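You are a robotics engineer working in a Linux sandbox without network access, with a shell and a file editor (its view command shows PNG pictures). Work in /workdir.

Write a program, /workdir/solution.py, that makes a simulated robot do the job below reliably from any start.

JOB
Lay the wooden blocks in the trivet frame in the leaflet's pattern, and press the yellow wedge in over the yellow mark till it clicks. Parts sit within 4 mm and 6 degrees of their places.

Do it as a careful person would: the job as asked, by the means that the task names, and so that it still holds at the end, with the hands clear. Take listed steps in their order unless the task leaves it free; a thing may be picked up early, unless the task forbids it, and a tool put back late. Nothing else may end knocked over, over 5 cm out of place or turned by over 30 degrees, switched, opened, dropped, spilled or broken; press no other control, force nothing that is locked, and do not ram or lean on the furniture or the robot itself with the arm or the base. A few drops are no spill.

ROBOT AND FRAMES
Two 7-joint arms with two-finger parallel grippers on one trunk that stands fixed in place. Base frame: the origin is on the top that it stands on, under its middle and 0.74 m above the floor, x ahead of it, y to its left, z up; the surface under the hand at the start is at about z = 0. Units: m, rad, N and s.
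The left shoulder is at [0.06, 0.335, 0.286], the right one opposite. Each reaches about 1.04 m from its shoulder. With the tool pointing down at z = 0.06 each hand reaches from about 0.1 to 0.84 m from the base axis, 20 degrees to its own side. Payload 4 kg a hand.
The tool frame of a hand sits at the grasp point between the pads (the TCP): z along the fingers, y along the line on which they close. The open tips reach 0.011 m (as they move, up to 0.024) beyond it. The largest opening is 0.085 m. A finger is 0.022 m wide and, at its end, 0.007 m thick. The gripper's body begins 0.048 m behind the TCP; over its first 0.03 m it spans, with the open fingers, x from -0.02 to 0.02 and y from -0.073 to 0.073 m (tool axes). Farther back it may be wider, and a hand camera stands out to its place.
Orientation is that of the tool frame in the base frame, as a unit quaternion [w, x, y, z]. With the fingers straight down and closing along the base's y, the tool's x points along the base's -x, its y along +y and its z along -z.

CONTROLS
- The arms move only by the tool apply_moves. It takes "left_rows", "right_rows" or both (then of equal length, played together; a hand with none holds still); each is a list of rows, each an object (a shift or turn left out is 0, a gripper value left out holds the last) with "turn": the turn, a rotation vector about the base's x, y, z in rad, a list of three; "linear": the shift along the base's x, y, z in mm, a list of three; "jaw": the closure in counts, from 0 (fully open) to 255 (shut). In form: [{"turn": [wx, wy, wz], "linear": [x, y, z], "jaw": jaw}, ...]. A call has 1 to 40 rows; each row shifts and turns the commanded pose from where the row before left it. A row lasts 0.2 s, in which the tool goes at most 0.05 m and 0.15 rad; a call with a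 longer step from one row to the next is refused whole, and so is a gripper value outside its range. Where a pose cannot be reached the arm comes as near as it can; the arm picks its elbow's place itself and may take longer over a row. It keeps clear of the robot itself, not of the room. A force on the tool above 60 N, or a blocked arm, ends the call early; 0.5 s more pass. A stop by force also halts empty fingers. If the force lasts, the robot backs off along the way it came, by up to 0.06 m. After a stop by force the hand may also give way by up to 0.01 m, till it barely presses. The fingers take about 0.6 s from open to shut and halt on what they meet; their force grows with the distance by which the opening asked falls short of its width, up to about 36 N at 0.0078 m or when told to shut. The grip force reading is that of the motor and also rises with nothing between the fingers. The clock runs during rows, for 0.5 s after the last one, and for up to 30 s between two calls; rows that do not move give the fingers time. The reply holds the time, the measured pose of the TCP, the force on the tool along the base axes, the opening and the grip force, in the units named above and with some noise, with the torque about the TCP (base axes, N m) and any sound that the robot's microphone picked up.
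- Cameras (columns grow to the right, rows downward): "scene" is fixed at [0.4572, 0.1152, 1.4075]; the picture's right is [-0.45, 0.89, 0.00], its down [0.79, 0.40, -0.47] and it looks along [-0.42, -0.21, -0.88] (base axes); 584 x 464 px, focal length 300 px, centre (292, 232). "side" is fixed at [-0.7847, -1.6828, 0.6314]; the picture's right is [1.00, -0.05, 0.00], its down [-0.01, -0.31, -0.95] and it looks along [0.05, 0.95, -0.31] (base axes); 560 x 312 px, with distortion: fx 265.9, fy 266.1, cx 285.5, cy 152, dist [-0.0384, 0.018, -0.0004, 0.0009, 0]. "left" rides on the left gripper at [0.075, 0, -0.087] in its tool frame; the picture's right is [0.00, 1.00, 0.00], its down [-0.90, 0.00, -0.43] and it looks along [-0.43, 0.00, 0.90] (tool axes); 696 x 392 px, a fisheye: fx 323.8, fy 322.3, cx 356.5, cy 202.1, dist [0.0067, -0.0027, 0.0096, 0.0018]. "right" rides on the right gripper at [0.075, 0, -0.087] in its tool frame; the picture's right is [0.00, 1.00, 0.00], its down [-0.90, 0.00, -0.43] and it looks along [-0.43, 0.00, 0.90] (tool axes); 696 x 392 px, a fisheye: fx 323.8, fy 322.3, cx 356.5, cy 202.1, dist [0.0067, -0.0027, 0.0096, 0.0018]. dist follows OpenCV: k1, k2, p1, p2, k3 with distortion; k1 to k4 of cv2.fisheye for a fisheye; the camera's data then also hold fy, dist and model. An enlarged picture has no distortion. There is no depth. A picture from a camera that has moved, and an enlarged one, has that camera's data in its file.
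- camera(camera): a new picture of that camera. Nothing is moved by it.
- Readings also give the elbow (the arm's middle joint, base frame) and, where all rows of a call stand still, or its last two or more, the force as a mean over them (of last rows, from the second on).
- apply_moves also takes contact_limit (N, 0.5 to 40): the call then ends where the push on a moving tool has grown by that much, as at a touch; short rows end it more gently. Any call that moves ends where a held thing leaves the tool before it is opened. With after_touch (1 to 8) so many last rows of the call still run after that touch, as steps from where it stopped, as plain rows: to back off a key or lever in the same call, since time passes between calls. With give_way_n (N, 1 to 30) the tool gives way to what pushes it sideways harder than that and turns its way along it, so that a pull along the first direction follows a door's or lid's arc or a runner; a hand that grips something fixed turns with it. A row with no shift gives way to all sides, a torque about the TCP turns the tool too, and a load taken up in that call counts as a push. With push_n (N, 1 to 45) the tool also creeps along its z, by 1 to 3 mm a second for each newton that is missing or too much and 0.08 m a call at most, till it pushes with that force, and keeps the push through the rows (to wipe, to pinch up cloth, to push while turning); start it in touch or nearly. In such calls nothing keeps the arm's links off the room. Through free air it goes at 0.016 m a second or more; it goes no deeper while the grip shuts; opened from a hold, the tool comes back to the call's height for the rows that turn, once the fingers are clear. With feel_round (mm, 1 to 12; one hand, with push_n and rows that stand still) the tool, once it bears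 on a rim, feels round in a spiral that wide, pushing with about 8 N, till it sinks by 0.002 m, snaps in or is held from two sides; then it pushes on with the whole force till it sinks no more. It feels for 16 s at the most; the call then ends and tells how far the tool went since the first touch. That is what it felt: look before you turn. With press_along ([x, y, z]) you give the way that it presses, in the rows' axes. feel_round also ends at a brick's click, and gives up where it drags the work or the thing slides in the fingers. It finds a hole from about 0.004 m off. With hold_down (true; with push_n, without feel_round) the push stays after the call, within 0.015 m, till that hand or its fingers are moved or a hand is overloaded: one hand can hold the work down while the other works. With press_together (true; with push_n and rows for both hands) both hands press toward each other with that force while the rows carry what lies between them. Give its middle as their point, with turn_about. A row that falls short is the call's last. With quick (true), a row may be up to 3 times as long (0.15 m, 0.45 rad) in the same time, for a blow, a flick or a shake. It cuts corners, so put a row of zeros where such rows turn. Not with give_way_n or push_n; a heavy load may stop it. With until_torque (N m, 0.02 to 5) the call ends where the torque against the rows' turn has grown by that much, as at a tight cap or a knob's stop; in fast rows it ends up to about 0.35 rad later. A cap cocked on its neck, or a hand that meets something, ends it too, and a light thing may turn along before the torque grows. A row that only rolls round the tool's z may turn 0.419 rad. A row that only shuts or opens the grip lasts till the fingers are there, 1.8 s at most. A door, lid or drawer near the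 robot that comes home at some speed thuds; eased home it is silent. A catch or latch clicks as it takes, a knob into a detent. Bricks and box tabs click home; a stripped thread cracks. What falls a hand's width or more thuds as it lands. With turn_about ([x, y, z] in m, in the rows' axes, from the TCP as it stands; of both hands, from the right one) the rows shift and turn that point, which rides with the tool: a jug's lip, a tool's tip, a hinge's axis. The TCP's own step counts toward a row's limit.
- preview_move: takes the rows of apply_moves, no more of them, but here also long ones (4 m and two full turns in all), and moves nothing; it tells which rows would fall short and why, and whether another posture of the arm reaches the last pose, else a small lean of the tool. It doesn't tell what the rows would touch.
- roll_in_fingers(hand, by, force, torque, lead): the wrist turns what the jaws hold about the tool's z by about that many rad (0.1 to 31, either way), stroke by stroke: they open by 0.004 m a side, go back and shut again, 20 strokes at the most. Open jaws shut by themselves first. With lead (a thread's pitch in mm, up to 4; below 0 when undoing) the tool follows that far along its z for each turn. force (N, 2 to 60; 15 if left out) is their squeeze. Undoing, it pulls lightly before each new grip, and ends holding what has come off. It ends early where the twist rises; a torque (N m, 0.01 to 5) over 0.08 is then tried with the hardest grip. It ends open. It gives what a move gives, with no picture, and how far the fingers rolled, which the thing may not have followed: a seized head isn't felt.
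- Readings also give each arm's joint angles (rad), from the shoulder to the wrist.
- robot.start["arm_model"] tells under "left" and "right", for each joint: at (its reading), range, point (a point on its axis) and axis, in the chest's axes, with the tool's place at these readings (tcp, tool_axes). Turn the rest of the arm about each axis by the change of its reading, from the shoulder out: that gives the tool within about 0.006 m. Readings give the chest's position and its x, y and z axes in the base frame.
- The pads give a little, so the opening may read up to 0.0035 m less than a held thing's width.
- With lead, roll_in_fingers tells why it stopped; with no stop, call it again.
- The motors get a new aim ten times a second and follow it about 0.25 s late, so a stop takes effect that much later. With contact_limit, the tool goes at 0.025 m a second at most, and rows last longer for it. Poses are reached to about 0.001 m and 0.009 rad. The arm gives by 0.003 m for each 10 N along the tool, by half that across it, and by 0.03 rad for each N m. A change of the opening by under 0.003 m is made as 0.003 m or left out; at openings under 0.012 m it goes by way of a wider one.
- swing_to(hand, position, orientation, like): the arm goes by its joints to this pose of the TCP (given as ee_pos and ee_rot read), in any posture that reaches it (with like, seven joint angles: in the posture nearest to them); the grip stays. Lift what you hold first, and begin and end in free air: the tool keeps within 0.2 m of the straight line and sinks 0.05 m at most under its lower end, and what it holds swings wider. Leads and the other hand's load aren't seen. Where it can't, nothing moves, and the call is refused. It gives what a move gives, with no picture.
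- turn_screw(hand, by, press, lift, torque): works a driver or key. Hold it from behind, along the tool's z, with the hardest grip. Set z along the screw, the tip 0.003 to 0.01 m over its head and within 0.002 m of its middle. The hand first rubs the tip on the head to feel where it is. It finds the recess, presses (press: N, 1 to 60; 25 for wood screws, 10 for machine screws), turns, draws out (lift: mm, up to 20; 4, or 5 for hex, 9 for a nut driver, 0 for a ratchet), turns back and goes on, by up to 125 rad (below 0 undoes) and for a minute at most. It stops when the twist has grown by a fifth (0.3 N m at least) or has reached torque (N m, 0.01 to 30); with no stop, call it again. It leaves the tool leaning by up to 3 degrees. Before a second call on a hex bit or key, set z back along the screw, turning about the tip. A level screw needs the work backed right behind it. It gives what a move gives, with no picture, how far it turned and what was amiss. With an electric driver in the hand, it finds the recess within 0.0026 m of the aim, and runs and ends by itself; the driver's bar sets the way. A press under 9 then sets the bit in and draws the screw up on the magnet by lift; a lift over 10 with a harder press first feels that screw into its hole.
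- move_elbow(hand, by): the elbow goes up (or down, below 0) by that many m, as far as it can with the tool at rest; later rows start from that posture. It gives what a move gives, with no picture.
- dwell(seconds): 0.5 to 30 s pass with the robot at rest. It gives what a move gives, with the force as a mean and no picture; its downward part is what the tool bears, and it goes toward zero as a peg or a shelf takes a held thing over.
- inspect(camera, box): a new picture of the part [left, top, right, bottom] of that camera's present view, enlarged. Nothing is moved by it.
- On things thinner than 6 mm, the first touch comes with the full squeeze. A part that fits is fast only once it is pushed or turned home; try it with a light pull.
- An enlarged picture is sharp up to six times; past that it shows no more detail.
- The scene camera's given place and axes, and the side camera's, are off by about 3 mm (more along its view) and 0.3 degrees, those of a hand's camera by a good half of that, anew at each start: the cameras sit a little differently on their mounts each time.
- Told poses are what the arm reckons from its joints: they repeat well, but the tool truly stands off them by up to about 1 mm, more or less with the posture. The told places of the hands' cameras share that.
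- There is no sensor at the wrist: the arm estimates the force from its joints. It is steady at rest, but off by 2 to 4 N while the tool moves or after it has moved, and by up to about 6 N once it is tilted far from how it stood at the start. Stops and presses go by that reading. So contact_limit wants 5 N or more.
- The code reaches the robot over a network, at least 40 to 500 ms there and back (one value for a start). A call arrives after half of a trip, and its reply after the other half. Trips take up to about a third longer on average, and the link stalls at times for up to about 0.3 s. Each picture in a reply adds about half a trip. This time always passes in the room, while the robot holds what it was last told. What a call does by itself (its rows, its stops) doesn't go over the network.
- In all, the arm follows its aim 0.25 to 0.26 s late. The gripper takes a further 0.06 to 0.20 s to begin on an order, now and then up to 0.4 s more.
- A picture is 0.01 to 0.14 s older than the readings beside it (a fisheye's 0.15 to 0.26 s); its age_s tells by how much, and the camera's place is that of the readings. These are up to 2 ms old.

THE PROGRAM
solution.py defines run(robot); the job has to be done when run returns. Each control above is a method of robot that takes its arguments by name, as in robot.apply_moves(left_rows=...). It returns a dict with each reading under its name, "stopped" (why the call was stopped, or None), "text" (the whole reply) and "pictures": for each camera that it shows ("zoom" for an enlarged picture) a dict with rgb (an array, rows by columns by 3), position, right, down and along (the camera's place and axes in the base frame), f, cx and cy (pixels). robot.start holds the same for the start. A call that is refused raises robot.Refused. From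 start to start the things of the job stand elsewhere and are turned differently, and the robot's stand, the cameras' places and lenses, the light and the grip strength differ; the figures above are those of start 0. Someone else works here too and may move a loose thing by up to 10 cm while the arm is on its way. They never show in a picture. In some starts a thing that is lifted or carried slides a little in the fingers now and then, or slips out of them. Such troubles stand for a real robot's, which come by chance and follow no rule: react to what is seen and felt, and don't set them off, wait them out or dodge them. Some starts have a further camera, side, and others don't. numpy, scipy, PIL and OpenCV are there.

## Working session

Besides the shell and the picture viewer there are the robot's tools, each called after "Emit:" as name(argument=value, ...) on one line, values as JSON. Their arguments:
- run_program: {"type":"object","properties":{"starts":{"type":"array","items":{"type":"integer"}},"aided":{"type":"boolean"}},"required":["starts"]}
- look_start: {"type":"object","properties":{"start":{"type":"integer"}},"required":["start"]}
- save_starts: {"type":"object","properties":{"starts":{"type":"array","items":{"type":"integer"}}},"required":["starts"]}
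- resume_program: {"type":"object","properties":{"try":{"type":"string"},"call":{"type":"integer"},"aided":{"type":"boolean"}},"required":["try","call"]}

Start 0 reads:
clock: 0.0
left_ee_pos: [0.4409, 0.1302, 0.2568]
left_ee_rot: [0.0, -0.001, 1.0, 0.0]
left_contact_force: [0.0, 0.0, 0.0]
left_moment: [0.0, 0.0, 0.0]
left_width: 0.0851
left_grasp_force: 0.1
left_joint angles: [0.016, 0.417, -0.67, 1.599, 0.271, 1.22, 2.402]
left_elbow: [0.2269, 0.334, 0.672]
right_ee_pos: [0.4608, -0.2885, 0.299]
right_ee_rot: [0.001, 0.0, 1.0, 0.0]
right_contact_force: [0.0, 0.0, 0.0]
right_moment: [0.0, 0.0, 0.0]
right_width: 0.0851
right_grasp_force: 0.1
right_joint angles: [-0.747, 0.653, -1.484, 1.58, 0.653, 1.51, 2.382]
right_elbow: [0.2362, -0.5092, 0.6241]
chest position: [-0.0, -0.0, 0.2857]
chest axes: [[1.0, 0.0004, 0.0], [-0.0004, 1.0, 0.0], [0.0, 0.0, 1.0]]
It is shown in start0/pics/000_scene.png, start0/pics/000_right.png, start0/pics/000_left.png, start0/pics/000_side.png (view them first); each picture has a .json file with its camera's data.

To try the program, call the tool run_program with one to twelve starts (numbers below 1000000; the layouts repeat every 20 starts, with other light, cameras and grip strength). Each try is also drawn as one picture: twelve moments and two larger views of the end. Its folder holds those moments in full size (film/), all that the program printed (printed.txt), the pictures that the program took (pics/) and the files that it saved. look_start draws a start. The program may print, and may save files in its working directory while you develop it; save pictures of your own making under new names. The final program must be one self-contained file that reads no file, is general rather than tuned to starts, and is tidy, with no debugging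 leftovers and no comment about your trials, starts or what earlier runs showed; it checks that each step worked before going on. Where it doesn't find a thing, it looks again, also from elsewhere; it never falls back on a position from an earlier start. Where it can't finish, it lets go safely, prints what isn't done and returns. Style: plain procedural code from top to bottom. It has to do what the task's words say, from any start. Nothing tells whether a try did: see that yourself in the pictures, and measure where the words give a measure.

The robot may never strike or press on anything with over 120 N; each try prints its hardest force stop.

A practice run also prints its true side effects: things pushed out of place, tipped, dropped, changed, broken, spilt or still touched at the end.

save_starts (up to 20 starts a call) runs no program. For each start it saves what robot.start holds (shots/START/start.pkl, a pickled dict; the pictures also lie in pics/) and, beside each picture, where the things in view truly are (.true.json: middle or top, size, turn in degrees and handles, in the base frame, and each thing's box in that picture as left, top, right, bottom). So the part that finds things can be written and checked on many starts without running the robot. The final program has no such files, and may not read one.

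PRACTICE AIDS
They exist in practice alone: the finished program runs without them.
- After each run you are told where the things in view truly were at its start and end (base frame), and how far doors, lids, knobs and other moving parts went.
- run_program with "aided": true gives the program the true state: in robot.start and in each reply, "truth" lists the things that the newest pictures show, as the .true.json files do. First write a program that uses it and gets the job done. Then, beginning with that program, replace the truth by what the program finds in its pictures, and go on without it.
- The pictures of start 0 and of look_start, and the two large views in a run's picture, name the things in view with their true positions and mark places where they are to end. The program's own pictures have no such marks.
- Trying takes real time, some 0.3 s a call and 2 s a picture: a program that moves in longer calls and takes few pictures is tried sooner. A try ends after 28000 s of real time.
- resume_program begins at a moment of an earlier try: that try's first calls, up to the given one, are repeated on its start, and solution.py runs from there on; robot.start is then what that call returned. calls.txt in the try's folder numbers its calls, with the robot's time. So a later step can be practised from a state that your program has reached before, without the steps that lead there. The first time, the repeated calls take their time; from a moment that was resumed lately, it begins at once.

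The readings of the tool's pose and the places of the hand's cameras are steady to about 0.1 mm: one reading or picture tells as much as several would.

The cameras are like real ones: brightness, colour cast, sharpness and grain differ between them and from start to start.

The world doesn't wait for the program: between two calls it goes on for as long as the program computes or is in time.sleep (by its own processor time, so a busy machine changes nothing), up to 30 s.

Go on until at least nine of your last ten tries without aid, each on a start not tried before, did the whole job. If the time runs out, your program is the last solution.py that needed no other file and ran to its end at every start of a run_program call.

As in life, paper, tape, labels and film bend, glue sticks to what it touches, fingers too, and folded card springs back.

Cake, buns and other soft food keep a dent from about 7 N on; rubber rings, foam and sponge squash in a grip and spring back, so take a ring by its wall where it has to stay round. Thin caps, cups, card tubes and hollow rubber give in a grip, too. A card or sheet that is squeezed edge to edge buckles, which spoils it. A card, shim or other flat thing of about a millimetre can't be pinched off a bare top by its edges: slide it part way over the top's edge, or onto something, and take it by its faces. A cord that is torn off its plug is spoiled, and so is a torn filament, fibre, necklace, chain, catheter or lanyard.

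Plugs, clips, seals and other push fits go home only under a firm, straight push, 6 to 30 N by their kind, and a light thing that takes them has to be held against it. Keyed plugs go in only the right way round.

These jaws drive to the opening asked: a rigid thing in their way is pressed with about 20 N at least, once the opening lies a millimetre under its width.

```bash
cd /workdir; ls -laR . | head -50; for f in start0/pics/*.json; do echo $f; cat $f; echo; done; nproc; python3 -V
```

```text
.:
total 16
drwxr-xr-x  4 agent agent 4096 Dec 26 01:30 .
drwxr-xr-x 22 root  root  4096 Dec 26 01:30 ..
drwxr-xr-x  2 agent agent 4096 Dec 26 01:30 pics
drwxr-xr-x  3 agent agent 4096 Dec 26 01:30 start0

./pics:
total 8
drwxr-xr-x 2 agent agent 4096 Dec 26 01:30 .
drwxr-xr-x 4 agent agent 4096 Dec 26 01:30 ..

./start0:
total 12
drwxr-xr-x 3 agent agent 4096 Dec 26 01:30 .
drwxr-xr-x 4 agent agent 4096 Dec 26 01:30 ..
drwxr-xr-x 2 agent agent 4096 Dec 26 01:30 pics

./start0/pics:
total 1588
drwxr-xr-x 2 agent agent   4096 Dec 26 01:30 .
drwxr-xr-x 3 agent agent   4096 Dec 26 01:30 ..
-rw-r--r-- 1 agent agent    270 Jan  1  1970 000_left.json
-rw-r--r-- 1 agent agent 419245 Jan  1  1970 000_left.png
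-rw-r--r-- 1 agent agent    270 Jan  1  1970 000_right.json
-rw-r--r-- 1 agent agent 377553 Jan  1  1970 000_right.png
-rw-r--r-- 1 agent agent    198 Jan  1  1970 000_scene.json
-rw-r--r-- 1 agent agent 485732 Jan  1  1970 000_scene.png
-rw-r--r-- 1 agent agent    277 Jan  1  1970 000_side.json
-rw-r--r-- 1 agent agent 309769 Jan  1  1970 000_side.png
start0/pics/000_left.json
{"position": [0.3651, 0.131, 0.3451], "right": [-0.0019, 1.0, -0.0007], "down": [0.9028, 0.002, 0.4299], "along": [0.4299, 0.0002, -0.9028], "f": 323.8, "cx": 356.5, "cy": 202.1, "fy": 322.3, "dist": [0.0067, -0.0027, 0.0096, 0.0018], "model": "fisheye", "age_s": 0.255}
start0/pics/000_right.json
{"position": [0.3858, -0.2888, 0.386], "right": [-0.0008, 1.0, -0.0006], "down": [0.9023, 0.0009, 0.431], "along": [0.431, -0.0002, -0.9023], "f": 323.8, "cx": 356.5, "cy": 202.1, "fy": 322.3, "dist": [0.0067, -0.0027, 0.0096, 0.0018], "model": "fisheye", "age_s": 0.24}
start0/pics/000_scene.json
{"position": [0.4572, 0.1152, 1.4075], "right": [-0.4541, 0.8909, 0.0], "down": [0.7865, 0.4009, -0.4698], "along": [-0.4186, -0.2134, -0.8828], "f": 300.3, "cx": 292.0, "cy": 232.0, "age_s": 0.084}
start0/pics/000_side.json
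{"position": [-0.7847, -1.6828, 0.6314], "right": [0.9988, -0.048, 0.0], "down": [-0.0149, -0.3098, -0.9507], "along": [0.0456, 0.9496, -0.3102], "f": 265.9, "cx": 285.5, "cy": 152.0, "fy": 266.1, "dist": [-0.0384, 0.018, -0.0004, 0.0009, 0], "model": "radial", "age_s": 0.063}
2
Python 3.13.15
```

View /workdir/start0/pics/000_scene.png

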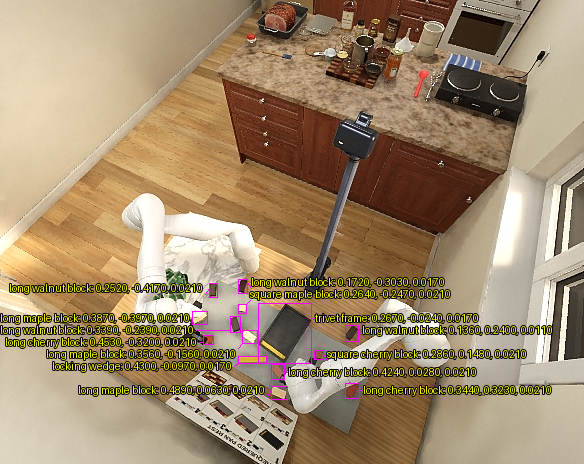

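View /workdir/start0/pics/000_right.png

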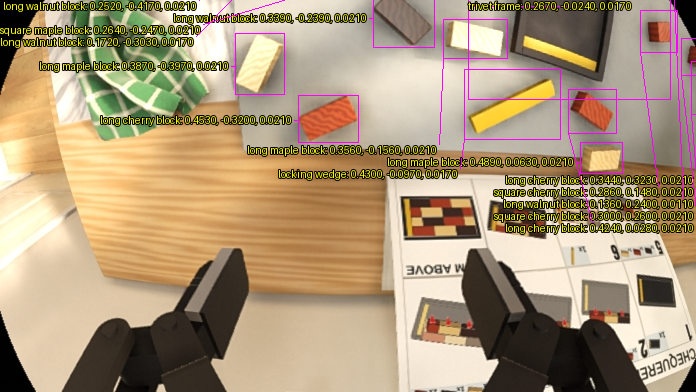

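View /workdir/start0/pics/000_left.png

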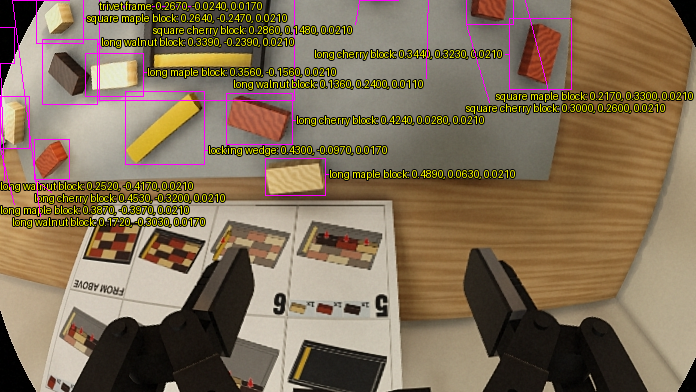

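View /workdir/start0/pics/000_side.png

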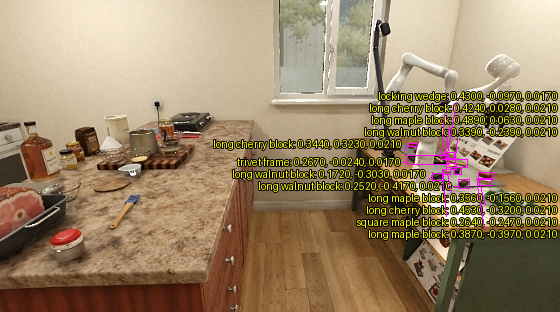

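Emit:
save_starts(starts=[0,1,2,3,4,5,6,7,8,9,10,11,12,13,14,15,16,17,18,19])

```text
shots/0: start.pkl, pics/000_scene.true.json, pics/000_right.true.json, pics/000_left.true.json, pics/000_side.true.json
shots/1: start.pkl, pics/000_scene.true.json, pics/000_right.true.json, pics/000_left.true.json, pics/000_side.true.json
shots/2: start.pkl, pics/000_scene.true.json, pics/000_right.true.json, pics/000_left.true.json, pics/000_side.true.json
shots/3: start.pkl, pics/000_scene.true.json, pics/000_right.true.json, pics/000_left.true.json, pics/000_side.true.json
shots/4: start.pkl, pics/000_scene.true.json, pics/000_right.true.json, pics/000_left.true.json, pics/000_side.true.json
shots/5: start.pkl, pics/000_scene.true.json, pics/000_right.true.json, pics/000_left.true.json, pics/000_side.true.json
shots/6: start.pkl, pics/000_scene.true.json, pics/000_right.true.json, pics/000_left.true.json, pics/000_side.true.json
shots/7: start.pkl, pics/000_scene.true.json, pics/000_right.true.json, pics/000_left.true.json, pics/000_side.true.json
shots/8: start.pkl, pics/000_scene.true.json, pics/000_right.true.json, pics/000_left.true.json, pics/000_side.true.json
shots/9: start.pkl, pics/000_scene.true.json, pics/000_right.true.json, pics/000_left.true.json, pics/000_side.true.json
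shots/10: start.pkl, pics/000_scene.true.json, pics/000_right.true.json, pics/000_left.true.json, pics/000_side.true.json
shots/11: start.pkl, pics/000_scene.true.json, pics/000_right.true.json, pics/000_left.true.json, pics/000_side.true.json
shots/12: start.pkl, pics/000_scene.true.json, pics/000_right.true.json, pics/000_left.true.json, pics/000_side.true.json
shots/13: start.pkl, pics/000_scene.true.json, pics/000_right.true.json, pics/000_left.true.json, pics/000_side.true.json
shots/14: start.pkl, pics/000_scene.true.json, pics/000_right.true.json, pics/000_left.true.json, pics/000_side.true.json
shots/15: start.pkl, pics/000_scene.true.json, pics/000_right.true.json, pics/000_left.true.json, pics/000_side.true.json
shots/16: start.pkl, pics/000_scene.true.json, pics/000_right.true.json, pics/000_left.true.json, pics/000_side.true.json
shots/17: start.pkl, pics/000_scene.true.json, pics/000_right.true.json, pics/000_left.true.json, pics/000_side.true.json
shots/18: start.pkl, pics/000_scene.true.json, pics/000_right.true.json, pics/000_left.true.json, pics/000_side.true.json
shots/19: start.pkl, pics/000_scene.true.json, pics/000_right.true.json, pics/000_left.true.json, pics/000_side.true.json
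```

```bash
cd /workdir; ls -R shots/0 shots/1; cat shots/0/pics/000_scene.true.json; echo; python3 -c "
import pickle
s=pickle.load(open('shots/0/start.pkl','rb'))
for k,v in s.items():
    if k=='pictures':
        for c,p in v.items(): print(c,{a:(b.shape if a=='rgb' else b) for a,b in p.items()})
    else: print(k,':',v)
"; pip list 2>/dev/null
```

```text
shots/0:
pics
start.pkl

shots/0/pics:
000_left.json
000_left.png
000_left.true.json
000_right.json
000_right.png
000_right.true.json
000_scene.json
000_scene.png
000_scene.true.json
000_side.json
000_side.png
000_side.true.json

shots/1:
pics
start.pkl

shots/1/pics:
000_left.json
000_left.png
000_left.true.json
000_right.json
000_right.png
000_right.true.json
000_scene.json
000_scene.png
000_scene.true.json
000_side.json
000_side.png
000_side.true.json
{"time_s": 0.0, "things": [{"name": "trivet frame", "centre": [0.267, -0.024, 0.017], "size": [0.215, 0.141, 0.017], "yaw": -7.0, "tilt": 1, "foot_top_z": [0.007, 0.027], "box": [258, 303, 311, 363]}, {"name": "long walnut block", "centre": [0.252, -0.417, 0.021], "size": [0.06, 0.03, 0.022], "yaw": -150.0, "tilt": 0, "foot_top_z": [0.01, 0.032], "box": [209, 283, 217, 297]}, {"name": "long maple block", "centre": [0.356, -0.156, 0.021], "size": [0.06, 0.03, 0.022], "yaw": -95.0, "tilt": 0, "foot_top_z": [0.01, 0.032], "box": [242, 330, 257, 343]}, {"name": "long cherry block", "centre": [0.453, -0.32, 0.021], "size": [0.06, 0.03, 0.022], "yaw": -66.0, "tilt": 0, "foot_top_z": [0.01, 0.032], "box": [203, 335, 213, 344]}, {"name": "square maple block", "centre": [0.217, 0.33, 0.021], "size": [0.03, 0.03, 0.022], "yaw": 62.0, "tilt": 0, "foot_top_z": [0.01, 0.032]}, {"name": "long cherry block", "centre": [0.344, 0.323, 0.021], "size": [0.06, 0.03, 0.022], "yaw": 168.0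, "tilt": 0, "foot_top_z": [0.01, 0.032], "box": [345, 383, 359, 398]}, {"name": "long walnut block", "centre": [0.339, -0.239, 0.021], "size": [0.06, 0.03, 0.022], "yaw": 48.0, "tilt": 0, "foot_top_z": [0.01, 0.032], "box": [230, 316, 240, 332]}, {"name": "square maple block", "centre": [0.264, -0.247, 0.021], "size": [0.03, 0.03, 0.022], "yaw": -163.0, "tilt": 0, "foot_top_z": [0.01, 0.032], "box": [238, 304, 246, 313]}, {"name": "square cherry block", "centre": [0.286, 0.148, 0.021], "size": [0.03, 0.03, 0.022], "yaw": -165.0, "tilt": 0, "foot_top_z": [0.01, 0.032], "box": [314, 350, 323, 359]}, {"name": "long walnut block", "centre": [0.136, 0.24, 0.011], "size": [0.06, 0.03, 0.022], "yaw": -13.0, "tilt": 0, "foot_top_z": [0.0, 0.022], "box": [345, 325, 358, 341]}, {"name": "long maple block", "centre": [0.387, -0.397, 0.021], "size": [0.06, 0.03, 0.022], "yaw": -28.0, "tilt": 0, "foot_top_z": [0.01, 0.032], "box": [192, 311, 207, 324]}, {"name": "square cherry block", "centre": [0.3, 0.26, 0.021], "size": [0.03, 0.03, 0.022], "yaw": -94.0, "tilt": 0, "foot_top_z": [0.01, 0.032]}, {"name": "long maple block", "centre": [0.489, 0.063, 0.021], "size": [0.06, 0.03, 0.022], "yaw": 96.0, "tilt": 0, "foot_top_z": [0.01, 0.032], "box": [271, 386, 287, 399]}, {"name": "long cherry block", "centre": [0.424, 0.028, 0.021], "size": [0.06, 0.03, 0.022], "yaw": -111.0, "tilt": 0, "foot_top_z": [0.01, 0.032], "box": [271, 364, 284, 379]}, {"name": "long walnut block", "centre": [0.172, -0.303, 0.017], "size": [0.06, 0.03, 0.022], "yaw": 16.0, "tilt": 11, "foot_top_z": [0.0, 0.034], "box": [238, 279, 247, 293]}, {"name": "locking wedge", "centre": [0.43, -0.097, 0.017], "size": [0.014, 0.119, 0.022], "yaw": 30.0, "tilt": 90, "foot_top_z": [0.01, 0.024], "box": [238, 356, 266, 363]}]}
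stopped : None
text : clock: 0.0
left_ee_pos: [0.4409, 0.1302, 0.2568]
left_ee_rot: [0.0, -0.001, 1.0, 0.0]
left_contact_force: [0.0, 0.0, 0.0]
left_moment: [0.0, 0.0, 0.0]
left_width: 0.0851
left_grasp_force: 0.1
left_joint angles: [0.016, 0.417, -0.67, 1.599, 0.271, 1.22, 2.402]
left_elbow: [0.2269, 0.334, 0.672]
right_ee_pos: [0.4608, -0.2885, 0.299]
right_ee_rot: [0.001, 0.0, 1.0, 0.0]
right_contact_force: [0.0, 0.0, 0.0]
right_moment: [0.0, 0.0, 0.0]
right_width: 0.0851
right_grasp_force: 0.1
right_joint angles: [-0.747, 0.653, -1.484, 1.58, 0.653, 1.51, 2.382]
right_elbow: [0.2362, -0.5092, 0.6241]
chest position: [-0.0, -0.0, 0.2857]
chest axes: [[1.0, 0.0004, 0.0], [-0.0004, 1.0, 0.0], [0.0, 0.0, 1.0]]
clock : 0.0
left_ee_pos : [0.4409, 0.1302, 0.2568]
left_ee_rot : [0.0, -0.001, 1.0, 0.0]
left_contact_force : [0.0, 0.0, 0.0]
left_moment : [0.0, 0.0, 0.0]
left_width : 0.0851
left_grasp_force : 0.1
left_joint angles : [0.016, 0.417, -0.67, 1.599, 0.271, 1.22, 2.402]
left_elbow : [0.2269, 0.334, 0.672]
right_ee_pos : [0.4608, -0.2885, 0.299]
right_ee_rot : [0.001, 0.0, 1.0, 0.0]
right_contact_force : [0.0, 0.0, 0.0]
right_moment : [0.0, 0.0, 0.0]
right_width : 0.0851
right_grasp_force : 0.1
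right_joint angles : [-0.747, 0.653, -1.484, 1.58, 0.653, 1.51, 2.382]
right_elbow : [0.2362, -0.5092, 0.6241]
chest position : [-0.0, -0.0, 0.2857]
chest axes : [[1.0, 0.0004, 0.0], [-0.0004, 1.0, 0.0], [0.0, 0.0, 1.0]]
scene {'position': array([0.4572, 0.1152, 1.4075]), 'right': array([-0.4541,  0.8909,  0.    ]), 'down': array([ 0.7865,  0.4009, -0.4698]), 'along': array([-0.4186, -0.2134, -0.8828]), 'f': 300.3, 'cx': 292.0, 'cy': 232.0, 'age_s': 0.084, 'rgb': (464, 584, 3)}
right {'position': array([ 0.3858, -0.2888,  0.386 ]), 'right': array([-8.e-04,  1.e+00, -6.e-04]), 'down': array([9.023e-01, 9.000e-04, 4.310e-01]), 'along': array([ 4.310e-01, -2.000e-04, -9.023e-01]), 'f': 323.8, 'cx': 356.5, 'cy': 202.1, 'fy': 322.3, 'dist': array([ 0.0067, -0.0027,  0.0096,  0.0018]), 'model': 'fisheye', 'age_s': 0.24, 'rgb': (392, 696, 3)}
left {'position': array([0.3651, 0.131 , 0.3451]), 'right': array([-1.9e-03,  1.0e+00, -7.0e-04]), 'down': array([0.9028, 0.002 , 0.4299]), 'along': array([ 4.299e-01,  2.000e-04, -9.028e-01]), 'f': 323.8, 'cx': 356.5, 'cy': 202.1, 'fy': 322.3, 'dist': array([ 0.0067, -0.0027,  0.0096,  0.0018]), 'model': 'fisheye', 'age_s': 0.255, 'rgb': (392, 696, 3)}
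side {'position': array([-0.7847, -1.6828,  0.6314]), 'right': array([ 0.9988, -0.048 ,  0.    ]), 'down': array([-0.0149, -0.3098, -0.9507]), 'along': array([ 0.0456,  0.9496, -0.3102]), 'f': 265.9, 'cx': 285.5, 'cy': 152.0, 'fy': 266.1, 'dist': array([-0.0384,  0.018 , -0.0004,  0.0009,  0.    ]), 'model': 'radial', 'age_s': 0.063, 'rgb': (312, 560, 3)}
arm_model : {'left': {'at': [0.01623, 0.41644, -0.67108, 1.59907, 0.2707, 1.22086, 2.40105], 'range': [[-3.05433, 3.05433], [-2.19911, 2.19911], [-3.05433, 3.05433], [0.03491, 2.53073], [-3.05433, 3.05433], [-2.04204, 2.04204], [-3.05433, 3.05433]], 'point': [[0.06, 0.33, -0.1283], [0.0601, 0.3354, 0.0], [0.1453, 0.3404, 0.1924], [0.2266, 0.3341, 0.3865], [0.3677, 0.1972, 0.3167], [0.4411, 0.1301, 0.2804], [0.441, 0.1299, 0.1129]], 'axis': [[0.0, 0.0, -1.0], [0.0162, 0.9999, 0.0], [0.4044, -0.0065, 0.9146], [0.5813, 0.7739, -0.2515], [0.6944, -0.6329, -0.3425], [0.6735, 0.7392, -0.0002], [0.0001, -0.0004, -1.0]], 'slides': [False, False, False, False, False, False, False], 'tcp': [0.441, 0.1298, -0.0291], 'tool_axes': [[-1.0, -0.0016, -0.0001], [-0.0016, 1.0, -0.0004], [0.0001, -0.0004, -1.0]]}, 'right': {'at': [-0.7477, 0.65328, -1.48283, 1.58005, 0.65223, 1.50919, 2.3829], 'range': [[-3.05433, 3.05433], [-2.19911, 2.19911], [-3.05433, 3.05433], [0.03491, 2.53073], [-3.05433, 3.05433], [-2.04204, 2.04204], [-3.05433, 3.05433]], 'point': [[0.06, -0.33, -0.1283], [0.0563, -0.3339, 0.0], [0.1458, -0.4256, 0.1671], [0.2362, -0.5087, 0.338], [0.3839, -0.3617, 0.3292], [0.4605, -0.2888, 0.3228], [0.4605, -0.2887, 0.1553]], 'axis': [[0.0, 0.0, 1.0], [0.68, 0.7333, 0.0], [-0.4457, 0.4133, -0.7941], [-0.5203, 0.6023, 0.6054], [-0.7243, -0.6868, 0.0608], [-0.6881, 0.7257, -0.0006], [-0.0009, -0.0001, 1.0]], 'slides': [False, False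, False, False, False, False, False], 'tcp': [0.4606, -0.2886, 0.0133], 'tool_axes': [[-1.0, -0.0002, -0.0009], [-0.0002, 1.0, 0.0001], [0.0009, 0.0001, -1.0]]}}
```

```bash
cd /workdir; cat > lib_truth.py <<'E'
import json,glob
def truth(s):
    out={}
    for f in glob.glob(f'/workdir/shots/{s}/pics/*.true.json'):
        for t in json.load(open(f))['things']:
            out[(t['name'],tuple(t['centre']))]=t
    return list(out.values())
E
python3 -c "
from lib_truth import *
from collections import Counter
for s in range(20):
    T=truth(s)
    print('---',s,dict(Counter(t['name'] for t in T)))
    for t in T:
        if 'block' not in t['name'] or t['tilt']!=0 or t['foot_top_z'][0]!=0.01: print('   ',{k:v for k,v in t.items() if k!='box'})
"
python3 -c "
from PIL import Image
for c in ['scene','left','right']:
    ims=[Image.open(f'shots/{s}/pics/000_{c}.png') for s in range(20)]
    w,h=ims[0].size
    print([i.size for i in ims])
    for k in range(0,20,10 if c=='scene' else 10):
        M=Image.new('RGB',(w*3,h*4))
        for i,im in enumerate(ims[k:k+10]): M.paste(im,((i%3)*w,(i//3)*h))
        M.save(f'pics/m_{c}_{k}.jpg',quality=90)
"
```

```text
--- 0 {'trivet frame': 1, 'long walnut block': 4, 'long maple block': 3, 'long cherry block': 3, 'square maple block': 2, 'square cherry block': 2, 'locking wedge': 1}
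    {'name': 'trivet frame', 'centre': [0.267, -0.024, 0.017], 'size': [0.215, 0.141, 0.017], 'yaw': -7.0, 'tilt': 1, 'foot_top_z': [0.007, 0.027]}
    {'name': 'long walnut block', 'centre': [0.136, 0.24, 0.011], 'size': [0.06, 0.03, 0.022], 'yaw': -13.0, 'tilt': 0, 'foot_top_z': [0.0, 0.022]}
    {'name': 'long walnut block', 'centre': [0.172, -0.303, 0.017], 'size': [0.06, 0.03, 0.022], 'yaw': 16.0, 'tilt': 11, 'foot_top_z': [0.0, 0.034]}
    {'name': 'locking wedge', 'centre': [0.43, -0.097, 0.017], 'size': [0.014, 0.119, 0.022], 'yaw': 30.0, 'tilt': 90, 'foot_top_z': [0.01, 0.024]}
--- 1 {'trivet frame': 1, 'long walnut block': 4, 'long maple block': 3, 'long cherry block': 3, 'square maple block': 2, 'square cherry block': 2, 'locking wedge': 1}
    {'name': 'trivet frame', 'centre': [0.266, -0.014, 0.017], 'size': [0.215, 0.141, 0.017], 'yaw': 2.0, 'tilt': 1, 'foot_top_z': [0.008, 0.027]}
    {'name': 'square maple block', 'centre': [0.176, -0.343, 0.015], 'size': [0.03, 0.03, 0.022], 'yaw': -19.0, 'tilt': 23, 'foot_top_z': [-0.001, 0.031]}
    {'name': 'long walnut block', 'centre': [0.189, -0.274, 0.02], 'size': [0.06, 0.03, 0.022], 'yaw': -26.0, 'tilt': 17, 'foot_top_z': [-0.001, 0.04]}
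    {'name': 'locking wedge', 'centre': [0.452, 0.018, 0.017], 'size': [0.014, 0.119, 0.022], 'yaw': 135.0, 'tilt': 90, 'foot_top_z': [0.01, 0.024]}
--- 2 {'trivet frame': 1, 'long walnut block': 4, 'long maple block': 3, 'long cherry block': 3, 'square maple block': 2, 'square cherry block': 2, 'locking wedge': 1}
    {'name': 'trivet frame', 'centre': [0.231, -0.196, 0.019], 'size': [0.215, 0.141, 0.017], 'yaw': 114.0, 'tilt': 0, 'foot_top_z': [0.01, 0.027]}
    {'name': 'square maple block', 'centre': [0.153, -0.383, 0.011], 'size': [0.03, 0.03, 0.022], 'yaw': 155.0, 'tilt': 0, 'foot_top_z': [0.0, 0.022]}
    {'name': 'long walnut block', 'centre': [0.137, 0.167, 0.011], 'size': [0.06, 0.03, 0.022], 'yaw': -84.0, 'tilt': 0, 'foot_top_z': [0.0, 0.022]}
    {'name': 'locking wedge', 'centre': [0.419, -0.078, 0.021], 'size': [0.014, 0.119, 0.022], 'yaw': 0.0, 'tilt': 0, 'foot_top_z': [0.01, 0.032]}
--- 3 {'trivet frame': 1, 'long walnut block': 4, 'long maple block': 3, 'long cherry block': 3, 'square maple block': 2, 'square cherry block': 2, 'locking wedge': 1}
    {'name': 'trivet frame', 'centre': [0.285, 0.07, 0.019], 'size': [0.215, 0.141, 0.017], 'yaw': -90.0, 'tilt': 0, 'foot_top_z': [0.01, 0.027]}
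    {'name': 'square maple block', 'centre': [0.145, 0.396, 0.011], 'size': [0.03, 0.03, 0.022], 'yaw': 143.0, 'tilt': 0, 'foot_top_z': [0.0, 0.022]}
    {'name': 'long walnut block', 'centre': [0.173, 0.24, 0.016], 'size': [0.06, 0.03, 0.022], 'yaw': -109.0, 'tilt': 26, 'foot_top_z': [-0.001, 0.032]}
    {'name': 'locking wedge', 'centre': [0.449, 0.002, 0.017], 'size': [0.014, 0.119, 0.022], 'yaw': -129.0, 'tilt': 90, 'foot_top_z': [0.01, 0.024]}
--- 4 {'trivet frame': 1, 'long walnut block': 4, 'long maple block': 3, 'long cherry block': 3, 'square maple block': 2, 'square cherry block': 2, 'locking wedge': 1}
    {'name': 'trivet frame', 'centre': [0.285, 0.07, 0.019], 'size': [0.215, 0.141, 0.017], 'yaw': -90.0, 'tilt': 0, 'foot_top_z': [0.01, 0.027]}
    {'name': 'square maple block', 'centre': [0.18, 0.23, 0.016], 'size': [0.03, 0.03, 0.022], 'yaw': -59.0, 'tilt': 19, 'foot_top_z': [-0.001, 0.034]}
    {'name': 'long walnut block', 'centre': [0.15, -0.244, 0.011], 'size': [0.06, 0.03, 0.022], 'yaw': 124.0, 'tilt': 0, 'foot_top_z': [0.0, 0.022]}
    {'name': 'locking wedge', 'centre': [0.439, 0.011, 0.017], 'size': [0.014, 0.119, 0.022], 'yaw': -110.0, 'tilt': 90, 'foot_top_z': [0.01, 0.024]}
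--- 5 {'trivet frame': 1, 'long walnut block': 4, 'long maple block': 3, 'long cherry block': 3, 'square maple block': 2, 'square cherry block': 2, 'locking wedge': 1}
    {'name': 'trivet frame', 'centre': [0.285, -0.13, 0.019], 'size': [0.215, 0.141, 0.017], 'yaw': -90.0, 'tilt': 0, 'foot_top_z': [0.01, 0.027]}
    {'name': 'square maple block', 'centre': [0.147, 0.15, 0.011], 'size': [0.03, 0.03, 0.022], 'yaw': -80.0, 'tilt': 0, 'foot_top_z': [0.0, 0.022]}
    {'name': 'square maple block', 'centre': [0.159, -0.316, 0.011], 'size': [0.03, 0.03, 0.022], 'yaw': 104.0, 'tilt': 0, 'foot_top_z': [0.0, 0.022]}
    {'name': 'long walnut block', 'centre': [0.157, -0.457, 0.011], 'size': [0.06, 0.03, 0.022], 'yaw': 144.0, 'tilt': 0, 'foot_top_z': [0.0, 0.022]}
    {'name': 'locking wedge', 'centre': [0.451, -0.107, 0.017], 'size': [0.014, 0.119, 0.022], 'yaw': -101.0, 'tilt': 90, 'foot_top_z': [0.01, 0.024]}
--- 6 {'trivet frame': 1, 'long walnut block': 4, 'long maple block': 3, 'long cherry block': 3, 'square maple block': 2, 'square cherry block': 2, 'locking wedge': 1}
    {'name': 'trivet frame', 'centre': [0.28, 0.131, 0.019], 'size': [0.215, 0.141, 0.017], 'yaw': -88.0, 'tilt': 0, 'foot_top_z': [0.01, 0.027]}
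    {'name': 'long walnut block', 'centre': [0.172, -0.096, 0.016], 'size': [0.06, 0.03, 0.022], 'yaw': -18.0, 'tilt': 10, 'foot_top_z': [0.0, 0.033]}
    {'name': 'locking wedge', 'centre': [0.485, -0.032, 0.017], 'size': [0.014, 0.119, 0.022], 'yaw': 10.0, 'tilt': 90, 'foot_top_z': [0.01, 0.024]}
--- 7 {'trivet frame': 1, 'long walnut block': 4, 'long maple block': 3, 'long cherry block': 3, 'square maple block': 2, 'square cherry block': 2, 'locking wedge': 1}
    {'name': 'trivet frame', 'centre': [0.285, -0.03, 0.019], 'size': [0.215, 0.141, 0.017], 'yaw': -90.0, 'tilt': 0, 'foot_top_z': [0.01, 0.027]}
    {'name': 'square maple block', 'centre': [0.183, 0.261, 0.017], 'size': [0.03, 0.03, 0.022], 'yaw': 102.0, 'tilt': 34, 'foot_top_z': [-0.001, 0.034]}
    {'name': 'square maple block', 'centre': [0.167, -0.237, 0.011], 'size': [0.03, 0.03, 0.022], 'yaw': 115.0, 'tilt': 0, 'foot_top_z': [0.0, 0.022]}
    {'name': 'long walnut block', 'centre': [0.158, 0.169, 0.011], 'size': [0.06, 0.03, 0.022], 'yaw': 129.0, 'tilt': 0, 'foot_top_z': [0.0, 0.022]}
    {'name': 'locking wedge', 'centre': [0.42, -0.03, 0.021], 'size': [0.014, 0.119, 0.022], 'yaw': 0.0, 'tilt': 0, 'foot_top_z': [0.01, 0.032]}
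--- 8 {'trivet frame': 1, 'long walnut block': 4, 'long maple block': 3, 'long cherry block': 3, 'square maple block': 2, 'square cherry block': 2, 'locking wedge': 1}
    {'name': 'trivet frame', 'centre': [0.26, -0.058, 0.019], 'size': [0.215, 0.141, 0.017], 'yaw': -70.0, 'tilt': 0, 'foot_top_z': [0.01, 0.027]}
    {'name': 'square maple block', 'centre': [0.143, -0.251, 0.011], 'size': [0.03, 0.03, 0.022], 'yaw': -63.0, 'tilt': 0, 'foot_top_z': [0.0, 0.022]}
    {'name': 'long walnut block', 'centre': [0.143, 0.252, 0.011], 'size': [0.06, 0.03, 0.022], 'yaw': 58.0, 'tilt': 0, 'foot_top_z': [0.0, 0.022]}
    {'name': 'locking wedge', 'centre': [0.422, 0.059, 0.017], 'size': [0.014, 0.119, 0.022], 'yaw': -145.0, 'tilt': 90, 'foot_top_z': [0.01, 0.024]}
--- 9 {'trivet frame': 1, 'long walnut block': 4, 'long maple block': 3, 'long cherry block': 3, 'square maple block': 2, 'square cherry block': 2, 'locking wedge': 1}
    {'name': 'trivet frame', 'centre': [0.265, 0.03, 0.017], 'size': [0.215, 0.141, 0.017], 'yaw': 178.0, 'tilt': 1, 'foot_top_z': [0.008, 0.027]}
    {'name': 'square maple block', 'centre': [0.144, 0.175, 0.011], 'size': [0.03, 0.03, 0.022], 'yaw': 42.0, 'tilt': 0, 'foot_top_z': [0.0, 0.022]}
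    {'name': 'long walnut block', 'centre': [0.15, 0.242, 0.011], 'size': [0.06, 0.03, 0.022], 'yaw': 143.0, 'tilt': 0, 'foot_top_z': [0.0, 0.022]}
    {'name': 'long walnut block', 'centre': [0.141, -0.241, 0.011], 'size': [0.06, 0.03, 0.022], 'yaw': -52.0, 'tilt': 0, 'foot_top_z': [0.0, 0.022]}
    {'name': 'locking wedge', 'centre': [0.441, 0.039, 0.017], 'size': [0.014, 0.119, 0.022], 'yaw': -26.0, 'tilt': 90, 'foot_top_z': [0.01, 0.024]}
--- 10 {'trivet frame': 1, 'long walnut block': 4, 'long maple block': 3, 'long cherry block': 3, 'square maple block': 2, 'square cherry block': 2, 'locking wedge': 1}
    {'name': 'trivet frame', 'centre': [0.285, -0.03, 0.019], 'size': [0.215, 0.141, 0.017], 'yaw': -90.0, 'tilt': 0, 'foot_top_z': [0.01, 0.027]}
    {'name': 'square maple block', 'centre': [0.162, 0.136, 0.011], 'size': [0.03, 0.03, 0.022], 'yaw': 52.0, 'tilt': 0, 'foot_top_z': [0.0, 0.022]}
    {'name': 'square maple block', 'centre': [0.154, -0.376, 0.011], 'size': [0.03, 0.03, 0.022], 'yaw': -44.0, 'tilt': 0, 'foot_top_z': [0.0, 0.022]}
    {'name': 'long walnut block', 'centre': [0.163, 0.311, 0.011], 'size': [0.06, 0.03, 0.022], 'yaw': -125.0, 'tilt': 0, 'foot_top_z': [0.0, 0.022]}
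    {'name': 'long walnut block', 'centre': [0.176, -0.292, 0.017], 'size': [0.06, 0.03, 0.022], 'yaw': -45.0, 'tilt': 12, 'foot_top_z': [0.0, 0.035]}
    {'name': 'locking wedge', 'centre': [0.448, 0.015, 0.017], 'size': [0.014, 0.119, 0.022], 'yaw': -171.0, 'tilt': 90, 'foot_top_z': [0.01, 0.024]}
--- 11 {'trivet frame': 1, 'long walnut block': 4, 'long maple block': 3, 'long cherry block': 3, 'square maple block': 2, 'square cherry block': 2, 'locking wedge': 1}
    {'name': 'trivet frame', 'centre': [0.285, -0.03, 0.019], 'size': [0.215, 0.141, 0.017], 'yaw': -90.0, 'tilt': 0, 'foot_top_z': [0.01, 0.027]}
    {'name': 'square maple block', 'centre': [0.172, 0.327, 0.011], 'size': [0.03, 0.03, 0.022], 'yaw': 74.0, 'tilt': 0, 'foot_top_z': [0.0, 0.022]}
    {'name': 'square maple block', 'centre': [0.165, -0.327, 0.011], 'size': [0.03, 0.03, 0.022], 'yaw': -136.0, 'tilt': 0, 'foot_top_z': [0.0, 0.022]}
    {'name': 'locking wedge', 'centre': [0.49, 0.101, 0.017], 'size': [0.014, 0.119, 0.022], 'yaw': 125.0, 'tilt': 90, 'foot_top_z': [0.01, 0.024]}
--- 12 {'trivet frame': 1, 'long walnut block': 4, 'long maple block': 3, 'long cherry block': 3, 'square maple block': 2, 'square cherry block': 2, 'locking wedge': 1}
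    {'name': 'trivet frame', 'centre': [0.266, 0.067, 0.019], 'size': [0.215, 0.141, 0.017], 'yaw': -64.0, 'tilt': 0, 'foot_top_z': [0.01, 0.027]}
    {'name': 'square maple block', 'centre': [0.189, -0.192, 0.019], 'size': [0.03, 0.03, 0.022], 'yaw': -38.0, 'tilt': 30, 'foot_top_z': [-0.001, 0.039]}
    {'name': 'long walnut block', 'centre': [0.135, 0.257, 0.011], 'size': [0.06, 0.03, 0.022], 'yaw': -141.0, 'tilt': 0, 'foot_top_z': [0.0, 0.022]}
    {'name': 'long walnut block', 'centre': [0.186, -0.259, 0.019], 'size': [0.06, 0.03, 0.022], 'yaw': 16.0, 'tilt': 15, 'foot_top_z': [0.0, 0.038]}
    {'name': 'locking wedge', 'centre': [0.42, 0.07, 0.021], 'size': [0.014, 0.119, 0.022], 'yaw': 0.0, 'tilt': 0, 'foot_top_z': [0.01, 0.032]}
--- 13 {'trivet frame': 1, 'long walnut block': 4, 'long maple block': 3, 'long cherry block': 3, 'square maple block': 2, 'square cherry block': 2, 'locking wedge': 1}
    {'name': 'trivet frame', 'centre': [0.264, -0.075, 0.019], 'size': [0.215, 0.141, 0.017], 'yaw': -132.0, 'tilt': 0, 'foot_top_z': [0.01, 0.027]}
    {'name': 'square maple block', 'centre': [0.147, 0.189, 0.011], 'size': [0.03, 0.03, 0.022], 'yaw': 9.0, 'tilt': 0, 'foot_top_z': [0.0, 0.022]}
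    {'name': 'square maple block', 'centre': [0.149, -0.399, 0.011], 'size': [0.03, 0.03, 0.022], 'yaw': -61.0, 'tilt': 0, 'foot_top_z': [0.0, 0.022]}
    {'name': 'locking wedge', 'centre': [0.42, -0.08, 0.021], 'size': [0.014, 0.119, 0.022], 'yaw': 0.0, 'tilt': 0, 'foot_top_z': [0.01, 0.032]}
--- 14 {'trivet frame': 1, 'long walnut block': 4, 'long maple block': 3, 'long cherry block': 3, 'square maple block': 2, 'square cherry block': 2, 'locking wedge': 1}
    {'name': 'trivet frame', 'centre': [0.285, -0.08, 0.019], 'size': [0.215, 0.141, 0.017], 'yaw': -90.0, 'tilt': 0, 'foot_top_z': [0.01, 0.027]}
    {'name': 'square maple block', 'centre': [0.174, 0.236, 0.011], 'size': [0.03, 0.03, 0.022], 'yaw': 52.0, 'tilt': 0, 'foot_top_z': [0.0, 0.022]}
    {'name': 'square maple block', 'centre': [0.14, -0.306, 0.011], 'size': [0.03, 0.03, 0.022], 'yaw': 39.0, 'tilt': 0, 'foot_top_z': [0.0, 0.022]}
    {'name': 'long walnut block', 'centre': [0.169, 0.092, 0.011], 'size': [0.06, 0.03, 0.022], 'yaw': -115.0, 'tilt': 0, 'foot_top_z': [0.0, 0.022]}
    {'name': 'long walnut block', 'centre': [0.191, -0.416, 0.02], 'size': [0.06, 0.03, 0.022], 'yaw': -177.0, 'tilt': 20, 'foot_top_z': [-0.001, 0.041]}
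    {'name': 'locking wedge', 'centre': [0.42, -0.08, 0.021], 'size': [0.014, 0.119, 0.022], 'yaw': 0.0, 'tilt': 0, 'foot_top_z': [0.01, 0.032]}
--- 15 {'trivet frame': 1, 'long walnut block': 4, 'long maple block': 3, 'long cherry block': 3, 'square maple block': 2, 'square cherry block': 2, 'locking wedge': 1}
    {'name': 'trivet frame', 'centre': [0.216, -0.002, 0.017], 'size': [0.215, 0.141, 0.017], 'yaw': 1.0, 'tilt': 1, 'foot_top_z': [0.008, 0.027]}
    {'name': 'long walnut block', 'centre': [0.089, 0.215, 0.011], 'size': [0.06, 0.03, 0.022], 'yaw': 168.0, 'tilt': 0, 'foot_top_z': [0.0, 0.022]}
    {'name': 'locking wedge', 'centre': [0.294, -0.16, 0.017], 'size': [0.014, 0.119, 0.022], 'yaw': -10.0, 'tilt': 90, 'foot_top_z': [0.01, 0.024]}
--- 16 {'trivet frame': 1, 'long walnut block': 4, 'long maple block': 3, 'long cherry block': 3, 'square maple block': 2, 'square cherry block': 2, 'locking wedge': 1}
    {'name': 'trivet frame', 'centre': [0.285, -0.03, 0.019], 'size': [0.215, 0.141, 0.017], 'yaw': -90.0, 'tilt': 0, 'foot_top_z': [0.01, 0.027]}
    {'name': 'square maple block', 'centre': [0.172, 0.191, 0.015], 'size': [0.03, 0.03, 0.022], 'yaw': 138.0, 'tilt': 90, 'foot_top_z': [0.0, 0.03]}
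    {'name': 'square maple block', 'centre': [0.175, -0.372, 0.011], 'size': [0.03, 0.03, 0.022], 'yaw': 6.0, 'tilt': 0, 'foot_top_z': [0.0, 0.022]}
    {'name': 'long walnut block', 'centre': [0.168, 0.329, 0.011], 'size': [0.06, 0.03, 0.022], 'yaw': 80.0, 'tilt': 0, 'foot_top_z': [0.0, 0.022]}
    {'name': 'locking wedge', 'centre': [0.396, 0.053, 0.017], 'size': [0.014, 0.119, 0.022], 'yaw': -174.0, 'tilt': 90, 'foot_top_z': [0.01, 0.024]}
--- 17 {'trivet frame': 1, 'long walnut block': 4, 'long maple block': 3, 'long cherry block': 3, 'square maple block': 2, 'square cherry block': 2, 'locking wedge': 1}
    {'name': 'trivet frame', 'centre': [0.235, 0.02, 0.019], 'size': [0.215, 0.141, 0.017], 'yaw': -90.0, 'tilt': 0, 'foot_top_z': [0.01, 0.027]}
    {'name': 'square maple block', 'centre': [0.127, 0.393, 0.015], 'size': [0.03, 0.03, 0.022], 'yaw': 15.0, 'tilt': 22, 'foot_top_z': [-0.001, 0.031]}
    {'name': 'square maple block', 'centre': [0.1, -0.236, 0.011], 'size': [0.03, 0.03, 0.022], 'yaw': -120.0, 'tilt': 0, 'foot_top_z': [0.0, 0.022]}
    {'name': 'locking wedge', 'centre': [0.335, -0.035, 0.017], 'size': [0.014, 0.119, 0.022], 'yaw': -176.0, 'tilt': 90, 'foot_top_z': [0.01, 0.024]}
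--- 18 {'trivet frame': 1, 'long walnut block': 4, 'long maple block': 3, 'long cherry block': 3, 'square maple block': 2, 'square cherry block': 2, 'locking wedge': 1}
    {'name': 'trivet frame', 'centre': [0.266, 0.045, 0.019], 'size': [0.215, 0.141, 0.017], 'yaw': -90.0, 'tilt': 0, 'foot_top_z': [0.01, 0.027]}
    {'name': 'square maple block', 'centre': [0.144, -0.222, 0.011], 'size': [0.03, 0.03, 0.022], 'yaw': 49.0, 'tilt': 0, 'foot_top_z': [0.0, 0.022]}
    {'name': 'long walnut block', 'centre': [0.165, 0.303, 0.011], 'size': [0.06, 0.03, 0.022], 'yaw': 53.0, 'tilt': 0, 'foot_top_z': [0.0, 0.022]}
    {'name': 'locking wedge', 'centre': [0.441, 0.076, 0.017], 'size': [0.014, 0.119, 0.022], 'yaw': 77.0, 'tilt': 90, 'foot_top_z': [0.01, 0.024]}
--- 19 {'trivet frame': 1, 'long walnut block': 4, 'long maple block': 3, 'long cherry block': 3, 'square maple block': 2, 'square cherry block': 2, 'locking wedge': 1}
    {'name': 'trivet frame', 'centre': [0.285, -0.08, 0.019], 'size': [0.215, 0.141, 0.017], 'yaw': -90.0, 'tilt': 0, 'foot_top_z': [0.01, 0.027]}
    {'name': 'square maple block', 'centre': [0.158, 0.2, 0.011], 'size': [0.03, 0.03, 0.022], 'yaw': -43.0, 'tilt': 0, 'foot_top_z': [0.0, 0.022]}
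    {'name': 'long walnut block', 'centre': [0.168, -0.321, 0.016], 'size': [0.06, 0.03, 0.022], 'yaw': -49.0, 'tilt': 11, 'foot_top_z': [0.0, 0.033]}
    {'name': 'locking wedge', 'centre': [0.42, -0.08, 0.021], 'size': [0.014, 0.119, 0.022], 'yaw': 0.0, 'tilt': 0, 'foot_top_z': [0.01, 0.032]}
[(584, 464), (584, 464), (584, 464), (584, 464), (584, 464), (584, 464), (584, 464), (584, 464), (584, 464), (584, 464), (584, 464), (584, 464), (584, 464), (584, 464), (584, 464), (584, 464), (584, 464), (584, 464), (584, 464), (584, 464)]
[(696, 392), (696, 392), (696, 392), (696, 392), (696, 392), (696, 392), (696, 392), (696, 392), (696, 392), (696, 392), (696, 392), (696, 392), (696, 392), (696, 392), (696, 392), (696, 392), (696, 392), (696, 392), (696, 392), (696, 392)]
[(696, 392), (696, 392), (696, 392), (696, 392), (696, 392), (696, 392), (696, 392), (696, 392), (696, 392), (696, 392), (696, 392), (696, 392), (696, 392), (696, 392), (696, 392), (696, 392), (696, 392), (696, 392), (696, 392), (696, 392)]
```

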